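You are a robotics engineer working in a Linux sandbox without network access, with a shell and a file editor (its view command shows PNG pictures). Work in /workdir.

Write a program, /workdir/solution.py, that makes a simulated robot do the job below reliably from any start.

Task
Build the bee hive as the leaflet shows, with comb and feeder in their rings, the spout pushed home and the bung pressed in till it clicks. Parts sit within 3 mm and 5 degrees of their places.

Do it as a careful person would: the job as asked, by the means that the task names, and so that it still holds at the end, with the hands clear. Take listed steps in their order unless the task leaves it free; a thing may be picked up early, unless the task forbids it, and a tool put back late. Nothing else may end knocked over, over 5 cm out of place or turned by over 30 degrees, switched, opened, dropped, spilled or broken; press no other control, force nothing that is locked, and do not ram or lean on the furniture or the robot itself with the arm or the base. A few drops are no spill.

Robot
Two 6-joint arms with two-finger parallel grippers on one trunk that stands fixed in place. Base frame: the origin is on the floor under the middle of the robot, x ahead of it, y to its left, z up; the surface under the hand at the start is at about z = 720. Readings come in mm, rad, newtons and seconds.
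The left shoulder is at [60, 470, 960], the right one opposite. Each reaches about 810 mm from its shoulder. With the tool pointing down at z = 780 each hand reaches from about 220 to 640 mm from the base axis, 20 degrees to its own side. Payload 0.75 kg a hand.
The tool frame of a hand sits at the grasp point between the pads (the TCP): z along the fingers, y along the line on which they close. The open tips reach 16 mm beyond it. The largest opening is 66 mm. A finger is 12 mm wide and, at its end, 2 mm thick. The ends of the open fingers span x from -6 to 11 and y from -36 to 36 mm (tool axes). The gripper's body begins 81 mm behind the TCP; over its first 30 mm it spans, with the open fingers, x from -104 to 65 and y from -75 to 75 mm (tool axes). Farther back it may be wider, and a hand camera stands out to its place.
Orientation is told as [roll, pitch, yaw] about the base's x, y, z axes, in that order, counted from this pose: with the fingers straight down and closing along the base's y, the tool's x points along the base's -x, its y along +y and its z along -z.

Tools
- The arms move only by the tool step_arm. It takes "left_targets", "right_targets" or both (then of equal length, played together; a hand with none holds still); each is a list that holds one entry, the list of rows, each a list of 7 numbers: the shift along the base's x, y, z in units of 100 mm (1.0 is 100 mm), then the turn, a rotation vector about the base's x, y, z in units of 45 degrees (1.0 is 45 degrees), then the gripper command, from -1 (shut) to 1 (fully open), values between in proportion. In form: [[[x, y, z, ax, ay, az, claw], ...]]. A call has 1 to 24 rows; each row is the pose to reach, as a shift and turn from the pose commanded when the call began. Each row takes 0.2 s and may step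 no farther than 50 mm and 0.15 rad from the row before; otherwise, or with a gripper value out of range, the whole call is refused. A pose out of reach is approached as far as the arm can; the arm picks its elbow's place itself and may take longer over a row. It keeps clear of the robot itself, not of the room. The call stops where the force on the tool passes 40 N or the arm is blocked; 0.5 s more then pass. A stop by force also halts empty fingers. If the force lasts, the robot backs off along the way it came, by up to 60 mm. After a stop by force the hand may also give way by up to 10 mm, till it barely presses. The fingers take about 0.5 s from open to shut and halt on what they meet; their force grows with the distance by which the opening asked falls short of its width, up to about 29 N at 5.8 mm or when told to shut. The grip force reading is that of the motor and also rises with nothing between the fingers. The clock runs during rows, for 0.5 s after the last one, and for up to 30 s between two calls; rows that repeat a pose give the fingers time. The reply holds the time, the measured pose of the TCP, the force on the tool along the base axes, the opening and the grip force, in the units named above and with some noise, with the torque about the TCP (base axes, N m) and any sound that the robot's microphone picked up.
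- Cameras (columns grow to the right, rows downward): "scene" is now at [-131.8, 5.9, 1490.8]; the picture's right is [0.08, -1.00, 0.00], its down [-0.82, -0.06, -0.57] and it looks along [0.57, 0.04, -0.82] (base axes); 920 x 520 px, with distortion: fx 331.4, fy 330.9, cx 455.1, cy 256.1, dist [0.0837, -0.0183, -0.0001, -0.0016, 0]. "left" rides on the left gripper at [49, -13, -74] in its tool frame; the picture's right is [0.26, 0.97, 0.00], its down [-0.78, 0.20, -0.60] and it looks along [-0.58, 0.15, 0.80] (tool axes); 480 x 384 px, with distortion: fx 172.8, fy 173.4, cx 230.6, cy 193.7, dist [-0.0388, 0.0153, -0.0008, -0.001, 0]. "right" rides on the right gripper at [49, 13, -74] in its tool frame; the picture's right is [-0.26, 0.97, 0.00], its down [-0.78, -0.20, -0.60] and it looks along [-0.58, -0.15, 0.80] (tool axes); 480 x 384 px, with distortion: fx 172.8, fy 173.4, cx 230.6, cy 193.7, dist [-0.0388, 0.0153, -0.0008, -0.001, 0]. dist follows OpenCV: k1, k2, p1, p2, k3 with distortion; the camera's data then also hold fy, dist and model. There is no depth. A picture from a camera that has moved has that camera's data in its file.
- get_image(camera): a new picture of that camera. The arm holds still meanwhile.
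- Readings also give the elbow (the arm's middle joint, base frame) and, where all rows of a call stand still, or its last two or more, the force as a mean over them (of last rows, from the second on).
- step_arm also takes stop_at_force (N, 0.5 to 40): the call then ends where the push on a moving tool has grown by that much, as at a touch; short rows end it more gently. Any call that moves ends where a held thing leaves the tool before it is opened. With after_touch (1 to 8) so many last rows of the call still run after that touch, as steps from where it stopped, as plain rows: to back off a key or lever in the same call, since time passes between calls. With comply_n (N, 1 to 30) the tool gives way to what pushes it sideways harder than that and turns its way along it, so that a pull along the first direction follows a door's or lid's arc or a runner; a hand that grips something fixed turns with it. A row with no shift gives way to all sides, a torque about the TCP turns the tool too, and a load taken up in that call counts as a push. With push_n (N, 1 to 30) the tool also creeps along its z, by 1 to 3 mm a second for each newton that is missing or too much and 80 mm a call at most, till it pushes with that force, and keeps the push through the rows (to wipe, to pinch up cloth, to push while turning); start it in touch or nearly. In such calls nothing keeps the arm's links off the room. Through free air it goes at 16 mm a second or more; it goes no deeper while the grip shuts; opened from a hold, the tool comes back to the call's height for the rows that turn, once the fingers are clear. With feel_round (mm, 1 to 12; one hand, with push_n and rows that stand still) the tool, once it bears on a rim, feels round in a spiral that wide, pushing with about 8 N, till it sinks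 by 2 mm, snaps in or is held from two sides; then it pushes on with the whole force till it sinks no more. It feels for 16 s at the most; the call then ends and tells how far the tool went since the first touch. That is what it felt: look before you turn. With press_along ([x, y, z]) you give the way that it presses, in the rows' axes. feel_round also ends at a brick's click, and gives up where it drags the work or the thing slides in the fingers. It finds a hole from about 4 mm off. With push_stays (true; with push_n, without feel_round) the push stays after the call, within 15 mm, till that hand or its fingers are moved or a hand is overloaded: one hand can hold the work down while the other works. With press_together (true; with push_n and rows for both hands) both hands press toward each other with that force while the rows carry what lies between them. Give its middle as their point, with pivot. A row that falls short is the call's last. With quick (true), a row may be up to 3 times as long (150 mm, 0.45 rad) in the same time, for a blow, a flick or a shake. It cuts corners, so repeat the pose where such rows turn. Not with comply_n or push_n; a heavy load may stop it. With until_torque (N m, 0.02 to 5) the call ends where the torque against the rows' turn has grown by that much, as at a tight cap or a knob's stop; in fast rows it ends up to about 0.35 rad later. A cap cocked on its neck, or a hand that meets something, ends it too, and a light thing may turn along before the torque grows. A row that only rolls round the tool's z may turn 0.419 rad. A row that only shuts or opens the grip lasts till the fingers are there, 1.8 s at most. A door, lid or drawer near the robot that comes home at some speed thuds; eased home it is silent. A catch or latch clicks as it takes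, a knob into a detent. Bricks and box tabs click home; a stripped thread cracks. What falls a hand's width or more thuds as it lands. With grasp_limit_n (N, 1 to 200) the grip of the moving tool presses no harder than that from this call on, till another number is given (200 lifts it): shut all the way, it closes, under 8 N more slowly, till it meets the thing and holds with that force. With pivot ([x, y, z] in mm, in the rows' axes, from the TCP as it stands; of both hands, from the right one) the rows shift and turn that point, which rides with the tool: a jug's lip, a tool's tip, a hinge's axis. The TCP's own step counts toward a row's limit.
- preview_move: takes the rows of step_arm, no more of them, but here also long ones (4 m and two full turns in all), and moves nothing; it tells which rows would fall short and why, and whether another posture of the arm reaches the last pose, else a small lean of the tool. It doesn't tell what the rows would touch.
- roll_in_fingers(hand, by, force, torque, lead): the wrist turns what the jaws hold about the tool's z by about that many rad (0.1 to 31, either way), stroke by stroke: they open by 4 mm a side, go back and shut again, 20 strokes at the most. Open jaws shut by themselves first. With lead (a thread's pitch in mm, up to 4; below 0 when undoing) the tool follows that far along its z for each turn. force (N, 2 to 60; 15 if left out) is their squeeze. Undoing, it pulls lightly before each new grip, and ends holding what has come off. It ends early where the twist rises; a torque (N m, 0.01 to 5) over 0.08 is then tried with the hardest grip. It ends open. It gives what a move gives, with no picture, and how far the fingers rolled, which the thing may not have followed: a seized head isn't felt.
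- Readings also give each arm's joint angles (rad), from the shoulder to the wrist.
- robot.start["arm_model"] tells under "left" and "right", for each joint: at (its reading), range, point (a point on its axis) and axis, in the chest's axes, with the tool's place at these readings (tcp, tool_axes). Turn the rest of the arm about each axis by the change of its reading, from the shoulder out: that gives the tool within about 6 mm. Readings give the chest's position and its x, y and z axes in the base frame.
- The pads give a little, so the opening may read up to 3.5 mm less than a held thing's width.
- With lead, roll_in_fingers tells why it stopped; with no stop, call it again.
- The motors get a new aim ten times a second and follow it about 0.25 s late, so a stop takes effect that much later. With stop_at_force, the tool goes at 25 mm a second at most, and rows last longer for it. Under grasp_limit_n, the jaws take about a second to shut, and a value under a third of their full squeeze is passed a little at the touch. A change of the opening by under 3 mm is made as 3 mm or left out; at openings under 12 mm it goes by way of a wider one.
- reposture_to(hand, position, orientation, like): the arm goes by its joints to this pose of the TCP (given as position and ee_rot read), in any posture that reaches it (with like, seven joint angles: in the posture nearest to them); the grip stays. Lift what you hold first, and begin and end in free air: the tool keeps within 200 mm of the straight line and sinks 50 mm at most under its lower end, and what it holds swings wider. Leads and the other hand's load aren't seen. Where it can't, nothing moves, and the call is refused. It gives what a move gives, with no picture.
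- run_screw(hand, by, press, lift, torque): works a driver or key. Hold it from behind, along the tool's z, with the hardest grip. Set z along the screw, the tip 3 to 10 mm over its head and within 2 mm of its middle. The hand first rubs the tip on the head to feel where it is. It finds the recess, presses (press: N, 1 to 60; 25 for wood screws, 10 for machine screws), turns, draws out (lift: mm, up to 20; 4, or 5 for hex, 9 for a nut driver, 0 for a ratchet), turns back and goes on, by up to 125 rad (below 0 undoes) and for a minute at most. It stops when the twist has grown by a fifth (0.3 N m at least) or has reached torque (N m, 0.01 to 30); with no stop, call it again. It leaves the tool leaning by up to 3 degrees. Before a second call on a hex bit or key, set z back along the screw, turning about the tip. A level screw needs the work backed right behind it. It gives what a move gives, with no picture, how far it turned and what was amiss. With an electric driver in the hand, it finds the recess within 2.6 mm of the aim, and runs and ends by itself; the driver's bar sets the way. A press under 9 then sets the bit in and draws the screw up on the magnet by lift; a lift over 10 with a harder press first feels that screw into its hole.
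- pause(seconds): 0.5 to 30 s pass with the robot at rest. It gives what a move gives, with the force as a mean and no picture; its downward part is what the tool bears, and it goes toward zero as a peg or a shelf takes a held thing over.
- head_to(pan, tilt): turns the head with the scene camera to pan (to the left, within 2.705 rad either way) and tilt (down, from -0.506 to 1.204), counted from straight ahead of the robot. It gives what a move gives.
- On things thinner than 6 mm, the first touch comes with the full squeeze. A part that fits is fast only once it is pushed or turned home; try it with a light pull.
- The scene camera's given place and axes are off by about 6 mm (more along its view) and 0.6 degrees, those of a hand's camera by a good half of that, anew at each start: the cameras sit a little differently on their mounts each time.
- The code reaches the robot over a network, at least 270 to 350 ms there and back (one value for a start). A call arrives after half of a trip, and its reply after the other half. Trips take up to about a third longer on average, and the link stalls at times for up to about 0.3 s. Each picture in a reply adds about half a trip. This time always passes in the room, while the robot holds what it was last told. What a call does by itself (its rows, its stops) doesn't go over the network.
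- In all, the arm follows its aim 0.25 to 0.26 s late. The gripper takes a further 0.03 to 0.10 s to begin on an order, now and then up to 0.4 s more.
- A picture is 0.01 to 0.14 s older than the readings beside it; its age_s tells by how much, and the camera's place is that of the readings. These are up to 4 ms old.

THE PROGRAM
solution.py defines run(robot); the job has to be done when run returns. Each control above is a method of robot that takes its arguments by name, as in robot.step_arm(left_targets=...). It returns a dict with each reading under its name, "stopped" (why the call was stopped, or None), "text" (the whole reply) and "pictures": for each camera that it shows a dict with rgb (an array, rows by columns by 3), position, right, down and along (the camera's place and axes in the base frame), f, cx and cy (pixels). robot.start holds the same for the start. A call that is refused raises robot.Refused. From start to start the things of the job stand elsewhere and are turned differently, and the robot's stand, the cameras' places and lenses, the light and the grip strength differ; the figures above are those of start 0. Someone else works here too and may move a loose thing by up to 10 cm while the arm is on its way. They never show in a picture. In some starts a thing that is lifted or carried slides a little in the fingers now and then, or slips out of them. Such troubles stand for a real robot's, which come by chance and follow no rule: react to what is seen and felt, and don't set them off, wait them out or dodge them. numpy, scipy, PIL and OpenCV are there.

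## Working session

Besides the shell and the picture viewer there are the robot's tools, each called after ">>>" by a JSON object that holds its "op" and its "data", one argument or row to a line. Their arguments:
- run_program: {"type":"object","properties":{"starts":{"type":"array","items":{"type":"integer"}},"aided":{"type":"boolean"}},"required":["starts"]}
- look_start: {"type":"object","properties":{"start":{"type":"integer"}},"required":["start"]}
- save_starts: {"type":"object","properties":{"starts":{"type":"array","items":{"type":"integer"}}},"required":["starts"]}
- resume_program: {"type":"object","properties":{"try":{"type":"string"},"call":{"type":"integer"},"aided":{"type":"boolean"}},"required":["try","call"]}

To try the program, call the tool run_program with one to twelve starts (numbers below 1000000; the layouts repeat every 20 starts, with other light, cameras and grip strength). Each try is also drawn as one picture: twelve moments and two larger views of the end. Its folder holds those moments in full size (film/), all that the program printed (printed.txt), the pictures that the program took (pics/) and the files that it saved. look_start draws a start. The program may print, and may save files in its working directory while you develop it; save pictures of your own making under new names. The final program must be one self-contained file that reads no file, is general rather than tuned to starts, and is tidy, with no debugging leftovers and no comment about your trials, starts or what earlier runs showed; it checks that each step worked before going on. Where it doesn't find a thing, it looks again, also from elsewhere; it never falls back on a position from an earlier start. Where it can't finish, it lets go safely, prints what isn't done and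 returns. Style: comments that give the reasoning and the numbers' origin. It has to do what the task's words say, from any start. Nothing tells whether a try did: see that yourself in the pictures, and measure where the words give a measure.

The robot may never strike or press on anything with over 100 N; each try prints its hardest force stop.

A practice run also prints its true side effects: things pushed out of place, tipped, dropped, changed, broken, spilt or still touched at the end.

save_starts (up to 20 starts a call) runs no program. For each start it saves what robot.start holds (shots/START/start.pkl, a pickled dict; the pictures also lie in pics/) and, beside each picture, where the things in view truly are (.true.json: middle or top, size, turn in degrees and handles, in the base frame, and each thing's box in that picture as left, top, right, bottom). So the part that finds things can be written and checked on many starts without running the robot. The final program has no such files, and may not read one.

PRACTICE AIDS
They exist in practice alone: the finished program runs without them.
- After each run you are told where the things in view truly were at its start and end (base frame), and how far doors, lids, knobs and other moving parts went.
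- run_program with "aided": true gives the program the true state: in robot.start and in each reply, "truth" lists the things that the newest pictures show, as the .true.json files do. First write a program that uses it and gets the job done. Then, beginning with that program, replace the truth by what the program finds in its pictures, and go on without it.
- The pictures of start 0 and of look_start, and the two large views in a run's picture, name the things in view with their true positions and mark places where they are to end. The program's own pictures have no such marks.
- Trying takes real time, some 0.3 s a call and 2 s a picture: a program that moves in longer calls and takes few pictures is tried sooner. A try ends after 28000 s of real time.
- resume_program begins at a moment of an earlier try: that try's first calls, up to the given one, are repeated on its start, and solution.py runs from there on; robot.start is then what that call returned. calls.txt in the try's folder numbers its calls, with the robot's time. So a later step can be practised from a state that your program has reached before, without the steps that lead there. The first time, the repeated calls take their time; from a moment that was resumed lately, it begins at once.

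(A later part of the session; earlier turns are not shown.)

>>> {"op": "run_program", "data": {
  "starts": [208,274,266,300,301,302,303,304,305,306,307,309],
  "aided": true
}}

```text
start 208: the program ran to its end; ended at 886 s after 387 calls; force stops 0; side effects: none; picture: runs/037_start208/film.png
truly, at the start (base frame, mm): hive floor middle [511.0, -92.0, 738.0], turned 154.0 degrees; wax comb middle [570.0, 260.0, 744.0], turned -120.0 degrees; blue brood frame middle [396.0, 309.0, 763.0], turned 171.0 degrees; entrance spout middle [390.0, 149.0, 739.0], turned -99.0 degrees; green riser frame middle [553.0, 141.0, 756.0], turned 161.0 degrees; yellow honey frame middle [571.0, -332.0, 753.0], turned -88.0 degrees; yellow honey frame middle [419.0, -498.0, 753.0], turned -88.0 degrees; orange feeder middle [677.0, -165.0, 734.0], turned 82.0 degrees; hive lid middle [586.0, -553.0, 744.0], turned 3.0 degrees; cork bung middle [329.0, -109.0, 734.0], turned -179.0 degrees; honey board middle [499.0, -415.0, 735.0], turned -88.0 degrees; brood board middle [488.0, 211.0, 735.0], turned -99.0 degrees
truly, at the end (base frame, mm): hive floor middle [401.0, -104.0, 738.0], turned -142.0 degrees; blue brood frame middle [409.0, -116.0, 781.0], turned -142.0 degrees; entrance spout middle [367.0, -61.0, 768.0], turned -143.0 degrees; green riser frame middle [409.0, -116.0, 834.0], turned -142.0 degrees; yellow honey frame middle [409.0, -116.0, 876.0], turned -142.0 degrees; yellow honey frame middle [408.0, -117.0, 916.0], turned 38.0 degrees; hive lid middle [409.0, -118.0, 947.0], turned 38.0 degrees; cork bung middle [409.0, -118.0, 949.0], turned -160.0 degrees; corn mill crank middle [510.0, -779.0, 905.0], turned to -0.0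 degrees (shut 0.0, open 360.0); honey board middle [499.0, -415.0, 735.0], turned -88.0 degrees
truly, parts that move: corn mill crank turns from 0 (shut) to 360 (open) degrees: -0 at the start, -0 to -0 on the way, -0 at the end; mailer right inner wall turns from 90 (shut) to 0 (open) degrees: 0 at the start, 0 to 0 on the way, 0 at the end
The hive is built.
real 1038 s, cpu 104 s, calls 387 | [386]   miss bung [-0.  -0.1 -0.5] 0.04

start 274: the program ran to its end; ended at 877 s after 380 calls; force stops 0; side effects: none; picture: runs/037_start274/film.png
truly, at the start (base frame, mm): hive floor middle [511.0, 11.0, 738.0], turned 142.0 degrees; wax comb middle [615.0, 410.0, 744.0], turned -91.0 degrees; blue brood frame middle [491.0, 430.0, 763.0], turned 74.0 degrees; entrance spout middle [450.0, 258.0, 739.0], turned -91.0 degrees; green riser frame middle [605.0, 220.0, 756.0], turned 85.0 degrees; yellow honey frame middle [492.0, -217.0, 753.0], turned -36.0 degrees; yellow honey frame middle [431.0, -408.0, 753.0], turned -139.0 degrees; orange feeder middle [373.0, 30.0, 734.0], turned 90.0 degrees; hive lid middle [625.0, -426.0, 743.0], turned 11.0 degrees; cork bung middle [374.0, 86.0, 734.0], turned 54.0 degrees; honey board middle [545.0, -265.0, 735.0], turned -90.0 degrees
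truly, at the end (base frame, mm): hive floor middle [456.0, 39.0, 738.0], turned -144.0 degrees; blue brood frame middle [465.0, 26.0, 781.0], turned -144.0 degrees; entrance spout middle [424.0, 82.0, 768.0], turned -144.0 degrees; green riser frame middle [464.0, 26.0, 834.0], turned 36.0 degrees; yellow honey frame middle [465.0, 26.0, 916.0], turned 36.0 degrees; yellow honey frame middle [464.0, 26.0, 876.0], turned 36.0 degrees; hive lid middle [465.0, 26.0, 947.0], turned 36.0 degrees; cork bung middle [465.0, 26.0, 949.0], turned 94.0 degrees; corn mill crank middle [560.0, -679.0, 905.0], turned to -0.0 degrees (shut 0.0, open 360.0)
truly, parts that move: corn mill crank turns from 0 (shut) to 360 (open) degrees: -0 at the start, -0 to -0 on the way, -0 at the end
The hive is built.
real 960 s, cpu 89 s, calls 380 | [379]   miss bung [-0. -0.  0.] 0.67

start 266: the program ran to its end; ended at 788 s after 364 calls; force stops 0; side effects: none; picture: runs/037_start266/film.png
truly, at the start (base frame, mm): hive floor middle [534.0, -65.0, 738.0], turned -77.0 degrees; wax comb middle [597.0, 294.0, 744.0], turned 86.0 degrees; blue brood frame middle [360.0, 377.0, 762.0], turned 7.0 degrees; entrance spout middle [410.0, 174.0, 739.0], turned -89.0 degrees; green riser frame middle [572.0, 172.0, 756.0], turned -89.0 degrees; yellow honey frame middle [558.0, -261.0, 753.0], turned -94.0 degrees; yellow honey frame middle [389.0, -394.0, 753.0], turned 80.0 degrees; orange feeder middle [346.0, -280.0, 742.0], turned -75.0 degrees; hive lid middle [549.0, -421.0, 744.0], turned -94.0 degrees; cork bung middle [386.0, -99.0, 734.0], turned -8.0 degrees; honey board middle [479.0, -336.0, 735.0], turned -94.0 degrees; brood board middle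 [496.0, 251.0, 735.0], turned -89.0 degrees; bee hive leaflet middle [788.0, -82.0, 853.0], turned -96.0 degrees
truly, at the end (base frame, mm): hive floor middle [395.0, -33.0, 738.0], turned -147.0 degrees; blue brood frame middle [402.0, -46.0, 781.0], turned -148.0 degrees; entrance spout middle [366.0, 12.0, 768.0], turned -148.0 degrees; green riser frame middle [402.0, -45.0, 834.0], turned -148.0 degrees; yellow honey frame middle [402.0, -44.0, 916.0], turned 32.0 degrees; yellow honey frame middle [402.0, -45.0, 876.0], turned 32.0 degrees; hive lid middle [403.0, -44.0, 947.0], turned 32.0 degrees; cork bung middle [403.0, -44.0, 949.0], turned 31.0 degrees; corn mill crank middle [510.0, -729.0, 905.0], turned to -0.0 degrees (shut 0.0, open 360.0); honey board middle [479.0, -336.0, 735.0], turned -94.0 degrees
truly, parts that move: corn mill crank turns from 0 (shut) to 360 (open) degrees: -0 at the start, -0 to -0 on the way, -0 at the end
The hive is built.
real 901 s, cpu 68 s, calls 364 | [363]   miss bung [ 0.   0.  -0.4] 0.11

start 300: the program ran to its end; ended at 909 s after 398 calls; force stops 0; side effects: none; picture: runs/037_start300/film.png
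truly, at the start (base frame, mm): hive floor middle [509.0, 53.0, 738.0], turned 38.0 degrees; wax comb middle [582.0, 379.0, 744.0], turned 74.0 degrees; blue brood frame middle [426.0, 515.0, 762.0], turned 117.0 degrees; entrance spout middle [403.0, 266.0, 739.0], turned -92.0 degrees; green riser frame middle [565.0, 257.0, 756.0], turned -92.0 degrees; yellow honey frame middle [556.0, -146.0, 753.0], turned -89.0 degrees; yellow honey frame middle [401.0, -309.0, 753.0], turned -89.0 degrees; orange feeder middle [348.0, 22.0, 734.0], turned -127.0 degrees; hive lid middle [558.0, -346.0, 744.0], turned -101.0 degrees; cork bung middle [333.0, -184.0, 742.0], turned -111.0 degrees; honey board middle [483.0, -227.0, 735.0], turned -89.0 degrees; brood board middle [492.0, 339.0, 735.0], turned -92.0 degrees
truly, at the end (base frame, mm): hive floor middle [389.0, 67.0, 738.0], turned -135.0 degrees; blue brood frame middle [399.0, 57.0, 781.0], turned -134.0 degrees; entrance spout middle [350.0, 104.0, 768.0], turned -134.0 degrees; green riser frame middle [399.0, 57.0, 834.0], turned -134.0 degrees; yellow honey frame middle [399.0, 57.0, 876.0], turned -135.0 degrees; yellow honey frame middle [399.0, 57.0, 916.0], turned -135.0 degrees; hive lid middle [400.0, 57.0, 947.0], turned 45.0 degrees; cork bung middle [400.0, 57.0, 949.0], turned 168.0 degrees; corn mill crank middle [510.0, -629.0, 905.0], turned to -0.0 degrees (shut 0.0, open 360.0); brood board middle [492.0, 338.0, 735.0], turned -92.0 degrees
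truly, parts that move: corn mill crank turns from 0 (shut) to 360 (open) degrees: -0 at the start, -0 to -0 on the way, -0 at the end
Setback: the blue frame is not seated
The hive is built.
real 1029 s, cpu 71 s, calls 398 | [397]   miss bung [-0.  -0.  -0.3] 0.13

start 301: the program ran to its end; ended at 837 s after 381 calls; force stops 0; side effects: none; picture: runs/037_start301/film.png
truly, at the start (base frame, mm): hive floor middle [513.0, -39.0, 738.0], turned -90.0 degrees; wax comb middle [577.0, 289.0, 744.0], turned 177.0 degrees; blue brood frame middle [421.0, 400.0, 761.0], turned 111.0 degrees; entrance spout middle [379.0, 148.0, 739.0], turned -91.0 degrees; green riser frame middle [513.0, 139.0, 756.0], turned 154.0 degrees; yellow honey frame middle [540.0, -197.0, 753.0], turned 88.0 degrees; yellow honey frame middle [384.0, -314.0, 753.0], turned 95.0 degrees; orange feeder middle [648.0, -96.0, 734.0], turned 117.0 degrees; hive lid middle [426.0, -479.0, 743.0], turned -82.0 degrees; cork bung middle [393.0, -95.0, 734.0], turned -122.0 degrees; honey board middle [488.0, -315.0, 735.0], turned -92.0 degrees; brood board middle [468.0, 221.0, 735.0], turned -91.0 degrees
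truly, at the end (base frame, mm): hive floor middle [388.0, -30.0, 738.0], turned -152.0 degrees; blue brood frame middle [395.0, -44.0, 781.0], turned -152.0 degrees; entrance spout middle [362.0, 16.0, 768.0], turned -152.0 degrees; green riser frame middle [395.0, -44.0, 834.0], turned -152.0 degrees; yellow honey frame middle [395.0, -44.0, 876.0], turned 28.0 degrees; yellow honey frame middle [395.0, -43.0, 916.0], turned -152.0 degrees; hive lid middle [394.0, -43.0, 947.0], turned 28.0 degrees; cork bung middle [394.0, -43.0, 949.0], turned -123.0 degrees; corn mill crank middle [510.0, -729.0, 905.0], turned to -0.0 degrees (shut 0.0, open 360.0); honey board middle [488.0, -315.0, 735.0], turned -92.0 degrees
truly, parts that move: corn mill crank turns from 0 (shut) to 360 (open) degrees: -0 at the start, -0 to -0 on the way, -0 at the end
The hive is built.
real 970 s, cpu 75 s, calls 381 | [380]   miss bung [-0.   0.2 -0.6] 0.26

start 302: the program ran to its end; ended at 784 s after 353 calls; force stops 0; side effects: none; picture: runs/037_start302/film.png
truly, at the start (base frame, mm): hive floor middle [477.0, -47.0, 738.0], turned -110.0 degrees; wax comb middle [585.0, 308.0, 744.0], turned 74.0 degrees; blue brood frame middle [397.0, 325.0, 763.0], turned 44.0 degrees; entrance spout middle [402.0, 201.0, 739.0], turned -97.0 degrees; green riser frame middle [562.0, 177.0, 756.0], turned -97.0 degrees; yellow honey frame middle [553.0, -234.0, 753.0], turned -85.0 degrees; yellow honey frame middle [386.0, -499.0, 752.0], turned 6.0 degrees; orange feeder middle [612.0, -112.0, 734.0], turned -74.0 degrees; hive lid middle [566.0, -393.0, 744.0], turned -85.0 degrees; cork bung middle [393.0, -237.0, 742.0], turned -70.0 degrees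; honey board middle [485.0, -320.0, 735.0], turned -85.0 degrees; brood board middle [497.0, 265.0, 735.0], turned -97.0 degrees
truly, at the end (base frame, mm): hive floor middle [405.0, -21.0, 738.0], turned -142.0 degrees; blue brood frame middle [414.0, -33.0, 781.0], turned -142.0 degrees; entrance spout middle [372.0, 21.0, 768.0], turned -142.0 degrees; green riser frame middle [415.0, -33.0, 834.0], turned -142.0 degrees; yellow honey frame middle [415.0, -32.0, 876.0], turned 38.0 degrees; yellow honey frame middle [415.0, -32.0, 916.0], turned -142.0 degrees; hive lid middle [415.0, -32.0, 947.0], turned -142.0 degrees; cork bung middle [415.0, -32.0, 949.0], turned -109.0 degrees; corn mill crank middle [510.0, -729.0, 905.0], turned to -0.0 degrees (shut 0.0, open 360.0); honey board middle [485.0, -320.0, 735.0], turned -85.0 degrees
truly, parts that move: corn mill crank turns from 0 (shut) to 360 (open) degrees: -0 at the start, -0 to -0 on the way, -0 at the end
Setback: the left arm stopped in row 6 (left hand): the held thing left the tool; the commanded pose is now the measured one
The hive is built.
real 871 s, cpu 68 s, calls 353 | [352]   miss bung [ 0.  -0.1 -0.3] 0.09

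start 303: the program ran to its end; ended at 768 s after 349 calls; force stops 0; side effects: none; picture: runs/037_start303/film.png
truly, at the start (base frame, mm): hive floor middle [496.0, -38.0, 738.0], turned -20.0 degrees; wax comb middle [564.0, 322.0, 744.0], turned -179.0 degrees; blue brood frame middle [439.0, 357.0, 763.0], turned -118.0 degrees; entrance spout middle [399.0, 191.0, 739.0], turned -90.0 degrees; green riser frame middle [561.0, 186.0, 756.0], turned -90.0 degrees; yellow honey frame middle [567.0, -227.0, 753.0], turned -90.0 degrees; yellow honey frame middle [410.0, -326.0, 753.0], turned -96.0 degrees; orange feeder middle [499.0, -491.0, 734.0], turned -118.0 degrees; hive lid middle [565.0, -387.0, 744.0], turned -90.0 degrees; cork bung middle [375.0, -82.0, 734.0], turned 140.0 degrees; honey board middle [491.0, -307.0, 735.0], turned -90.0 degrees; brood board middle [486.0, 266.0, 735.0], turned -90.0 degrees
truly, at the end (base frame, mm): hive floor middle [395.0, -5.0, 738.0], turned -146.0 degrees; blue brood frame middle [403.0, -19.0, 781.0], turned -147.0 degrees; entrance spout middle [365.0, 39.0, 768.0], turned -146.0 degrees; green riser frame middle [403.0, -19.0, 834.0], turned -146.0 degrees; yellow honey frame middle [403.0, -18.0, 916.0], turned 34.0 degrees; yellow honey frame middle [402.0, -19.0, 876.0], turned 34.0 degrees; hive lid middle [403.0, -19.0, 947.0], turned 34.0 degrees; cork bung middle [403.0, -19.0, 949.0], turned -138.0 degrees; corn mill crank middle [510.0, -729.0, 905.0], turned to -0.0 degrees (shut 0.0, open 360.0)
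truly, parts that move: corn mill crank turns from 0 (shut) to 360 (open) degrees: -0 at the start, -0 to -0 on the way, -0 at the end
The hive is built.
real 891 s, cpu 68 s, calls 349 | [348]   miss bung [-0.1  0.2 -0.6] 0.29

start 304: the program ran to its end; ended at 770 s after 355 calls; force stops 0; side effects: none; picture: runs/037_start304/film.png
truly, at the start (base frame, mm): hive floor middle [413.0, -52.0, 738.0], turned 79.0 degrees; wax comb middle [573.0, 292.0, 744.0], turned -175.0 degrees; blue brood frame middle [395.0, 329.0, 763.0], turned 23.0 degrees; entrance spout middle [357.0, 177.0, 739.0], turned -95.0 degrees; green riser frame middle [477.0, 137.0, 756.0], turned -94.0 degrees; yellow honey frame middle [514.0, -255.0, 753.0], turned -173.0 degrees; yellow honey frame middle [356.0, -454.0, 753.0], turned -90.0 degrees; orange feeder middle [370.0, -172.0, 734.0], turned -176.0 degrees; hive lid middle [514.0, -455.0, 744.0], turned -90.0 degrees; cork bung middle [279.0, -101.0, 734.0], turned 81.0 degrees; honey board middle [440.0, -374.0, 735.0], turned -90.0 degrees; brood board middle [451.0, 244.0, 735.0], turned -95.0 degrees
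truly, at the end (base frame, mm): hive floor middle [358.0, -54.0, 738.0], turned -145.0 degrees; blue brood frame middle [366.0, -66.0, 781.0], turned -145.0 degrees; entrance spout middle [327.0, -10.0, 768.0], turned -145.0 degrees; green riser frame middle [366.0, -66.0, 834.0], turned -145.0 degrees; yellow honey frame middle [366.0, -64.0, 916.0], turned -145.0 degrees; yellow honey frame middle [366.0, -65.0, 876.0], turned 35.0 degrees; hive lid middle [366.0, -64.0, 947.0], turned 35.0 degrees; cork bung middle [366.0, -64.0, 949.0], turned 102.0 degrees; corn mill crank middle [460.0, -779.0, 905.0], turned to -0.0 degrees (shut 0.0, open 360.0); honey board middle [440.0, -374.0, 735.0], turned -90.0 degrees
truly, parts that move: corn mill crank turns from 0 (shut) to 360 (open) degrees: -0 at the start, -0 to -0 on the way, -0 at the end
The hive is built.
real 874 s, cpu 69 s, calls 355 | [354]   miss bung [ 0.   0.1 -0.4] 0.19

start 305: the program ran to its end; ended at 780 s after 356 calls; force stops 0; side effects: none; picture: runs/037_start305/film.png
truly, at the start (base frame, mm): hive floor middle [498.0, 43.0, 738.0], turned 75.0 degrees; wax comb middle [595.0, 417.0, 744.0], turned -156.0 degrees; blue brood frame middle [400.0, 468.0, 762.0], turned -135.0 degrees; entrance spout middle [401.0, 228.0, 739.0], turned -87.0 degrees; green riser frame middle [538.0, 264.0, 756.0], turned 149.0 degrees; yellow honey frame middle [527.0, -134.0, 753.0], turned 161.0 degrees; yellow honey frame middle [375.0, -378.0, 753.0], turned 118.0 degrees; orange feeder middle [352.0, -78.0, 742.0], turned 75.0 degrees; hive lid middle [563.0, -319.0, 744.0], turned 75.0 degrees; cork bung middle [342.0, -177.0, 742.0], turned 103.0 degrees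; honey board middle [493.0, -222.0, 735.0], turned -90.0 degrees; brood board middle [484.0, 308.0, 735.0], turned -87.0 degrees
truly, at the end (base frame, mm): hive floor middle [393.0, 56.0, 738.0], turned -150.0 degrees; blue brood frame middle [400.0, 43.0, 781.0], turned -150.0 degrees; entrance spout middle [366.0, 103.0, 768.0], turned 30.0 degrees; green riser frame middle [400.0, 43.0, 834.0], turned -151.0 degrees; yellow honey frame middle [400.0, 44.0, 876.0], turned -151.0 degrees; yellow honey frame middle [401.0, 44.0, 916.0], turned 29.0 degrees; hive lid middle [401.0, 44.0, 947.0], turned 29.0 degrees; cork bung middle [401.0, 44.0, 949.0], turned 23.0 degrees; corn mill crank middle [510.0, -629.0, 905.0], turned to -0.0 degrees (shut 0.0, open 360.0); brood board middle [484.0, 308.0, 735.0], turned -87.0 degrees
truly, parts that move: corn mill crank turns from 0 (shut) to 360 (open) degrees: -0 at the start, -0 to -0 on the way, -0 at the end
The hive is built.
real 896 s, cpu 65 s, calls 356 | [355]   miss bung [-0.1 -0.2  0.2] 0.46

start 306: the program ran to its end; ended at 1818 s after 359 calls; force stops 0; side effects: hive comb on the floor; picture: runs/037_start306/film.png
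truly, at the start (base frame, mm): hive floor middle [534.0, -65.0, 738.0], turned -77.0 degrees; wax comb middle [597.0, 294.0, 744.0], turned 86.0 degrees; blue brood frame middle [360.0, 377.0, 762.0], turned 7.0 degrees; entrance spout middle [410.0, 174.0, 739.0], turned -89.0 degrees; green riser frame middle [572.0, 172.0, 756.0], turned -89.0 degrees; yellow honey frame middle [558.0, -261.0, 753.0], turned -94.0 degrees; yellow honey frame middle [389.0, -394.0, 753.0], turned 80.0 degrees; orange feeder middle [346.0, -280.0, 742.0], turned -75.0 degrees; hive lid middle [549.0, -421.0, 744.0], turned -94.0 degrees; cork bung middle [386.0, -99.0, 734.0], turned -8.0 degrees; honey board middle [479.0, -336.0, 735.0], turned -94.0 degrees; brood board middle [496.0, 251.0, 735.0], turned -89.0 degrees
truly, at the end (base frame, mm): hive floor middle [399.0, -31.0, 738.0], turned -145.0 degrees; blue brood frame middle [360.0, 377.0, 762.0], turned 7.0 degrees; entrance spout middle [410.0, 174.0, 739.0], turned -89.0 degrees; green riser frame middle [572.0, 172.0, 756.0], turned -89.0 degrees; yellow honey frame middle [558.0, -261.0, 753.0], turned -94.0 degrees; yellow honey frame middle [389.0, -394.0, 753.0], turned 80.0 degrees; orange feeder middle [346.0, -280.0, 742.0], turned -75.0 degrees; hive lid middle [549.0, -421.0, 744.0], turned -94.0 degrees; cork bung middle [360.0, -211.0, 742.0], turned -7.0 degrees; corn mill crank middle [510.0, -729.0, 905.0], turned to -0.0 degrees (shut 0.0, open 360.0); honey board middle [479.0, -336.0, 735.0], turned -94.0 degrees
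truly, parts that move: corn mill crank turns from 0 (shut) to 360 (open) degrees: -0 at the start, -0 to -0 on the way, -0 at the end
Setback: the fingers missed the floor
Setback: the left arm stopped in row 8 (left hand): the held thing left the tool; the commanded pose is now the measured one
Setback: the comb is nowhere to be seen
Setback: the comb is nowhere to be seen
Setback: the comb is nowhere to be seen
Setback: the comb is nowhere to be seen
Setback: the comb is nowhere to be seen
Not done: the comb, the blue frame, the spout, the green frame, the first yellow frame, the second yellow frame, the feeder, the lid, the bung
real 2038 s, cpu 952 s, calls 359 | [358] SETBACK the comb is nowhere to be seen

start 307: the program ran to its end; ended at 899 s after 389 calls; force stops 0; side effects: none; picture: runs/037_start307/film.png
truly, at the start (base frame, mm): hive floor middle [507.0, -42.0, 738.0], turned 29.0 degrees; wax comb middle [603.0, 289.0, 744.0], turned 19.0 degrees; blue brood frame middle [395.0, 275.0, 763.0], turned -60.0 degrees; entrance spout middle [414.0, 150.0, 739.0], turned -87.0 degrees; green riser frame middle [576.0, 153.0, 756.0], turned -87.0 degrees; yellow honey frame middle [570.0, -235.0, 753.0], turned -90.0 degrees; yellow honey frame middle [412.0, -395.0, 753.0], turned -90.0 degrees; orange feeder middle [345.0, -194.0, 742.0], turned 92.0 degrees; hive lid middle [570.0, -395.0, 744.0], turned -90.0 degrees; cork bung middle [310.0, -392.0, 734.0], turned -150.0 degrees; brood board middle [497.0, 230.0, 735.0], turned -87.0 degrees; honey board middle [495.0, -315.0, 735.0], turned -90.0 degrees
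truly, at the end (base frame, mm): hive floor middle [409.0, -31.0, 738.0], turned -143.0 degrees; blue brood frame middle [418.0, -43.0, 781.0], turned -143.0 degrees; entrance spout middle [376.0, 11.0, 768.0], turned -144.0 degrees; green riser frame middle [418.0, -43.0, 834.0], turned -143.0 degrees; yellow honey frame middle [418.0, -43.0, 916.0], turned -144.0 degrees; yellow honey frame middle [418.0, -43.0, 876.0], turned 36.0 degrees; hive lid middle [419.0, -43.0, 947.0], turned 36.0 degrees; cork bung middle [419.0, -43.0, 949.0], turned 11.0 degrees; corn mill crank middle [510.0, -729.0, 905.0], turned to -0.0 degrees (shut 0.0, open 360.0)
truly, parts that move: corn mill crank turns from 0 (shut) to 360 (open) degrees: -0 at the start, -0 to -0 on the way, -0 at the end
Setback: the right arm stopped in row 9 (right hand): the held thing left the tool; the commanded pose is now the measured one
Setback: the second yellow frame slips from the fingers
The hive is built.
real 996 s, cpu 72 s, calls 389 | [388]   miss bung [-0.1  0.3 -0.5] 0.24

start 309: the program ran to its end; ended at 803 s after 358 calls; force stops 0; side effects: none; picture: runs/037_start309/film.png
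truly, at the start (base frame, mm): hive floor middle [552.0, -5.0, 738.0], turned -58.0 degrees; wax comb middle [597.0, 346.0, 744.0], turned -91.0 degrees; blue brood frame middle [425.0, 335.0, 763.0], turned -69.0 degrees; entrance spout middle [433.0, 192.0, 739.0], turned -91.0 degrees; green riser frame middle [595.0, 186.0, 756.0], turned -91.0 degrees; yellow honey frame middle [581.0, -223.0, 753.0], turned -93.0 degrees; yellow honey frame middle [381.0, -393.0, 753.0], turned -159.0 degrees; orange feeder middle [347.0, -87.0, 734.0], turned 172.0 degrees; hive lid middle [563.0, -396.0, 744.0], turned 84.0 degrees; cork bung middle [491.0, -156.0, 742.0], turned 168.0 degrees; brood board middle [521.0, 267.0, 735.0], turned -91.0 degrees; honey board middle [502.0, -299.0, 735.0], turned -93.0 degrees
truly, at the end (base frame, mm): hive floor middle [427.0, -9.0, 738.0], turned -142.0 degrees; blue brood frame middle [436.0, -22.0, 781.0], turned -142.0 degrees; entrance spout middle [394.0, 32.0, 768.0], turned -142.0 degrees; green riser frame middle [436.0, -22.0, 834.0], turned -142.0 degrees; yellow honey frame middle [436.0, -21.0, 916.0], turned -142.0 degrees; yellow honey frame middle [436.0, -21.0, 876.0], turned 38.0 degrees; hive lid middle [437.0, -21.0, 947.0], turned 38.0 degrees; cork bung middle [437.0, -21.0, 949.0], turned 147.0 degrees; corn mill crank middle [510.0, -729.0, 905.0], turned to -0.0 degrees (shut 0.0, open 360.0)
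truly, parts that move: corn mill crank turns from 0 (shut) to 360 (open) degrees: -0 at the start, -0 to -0 on the way, -0 at the end
The hive is built.
real 927 s, cpu 64 s, calls 358 | [357]   miss bung [-0.  -0.  -0.6] 0.25
```

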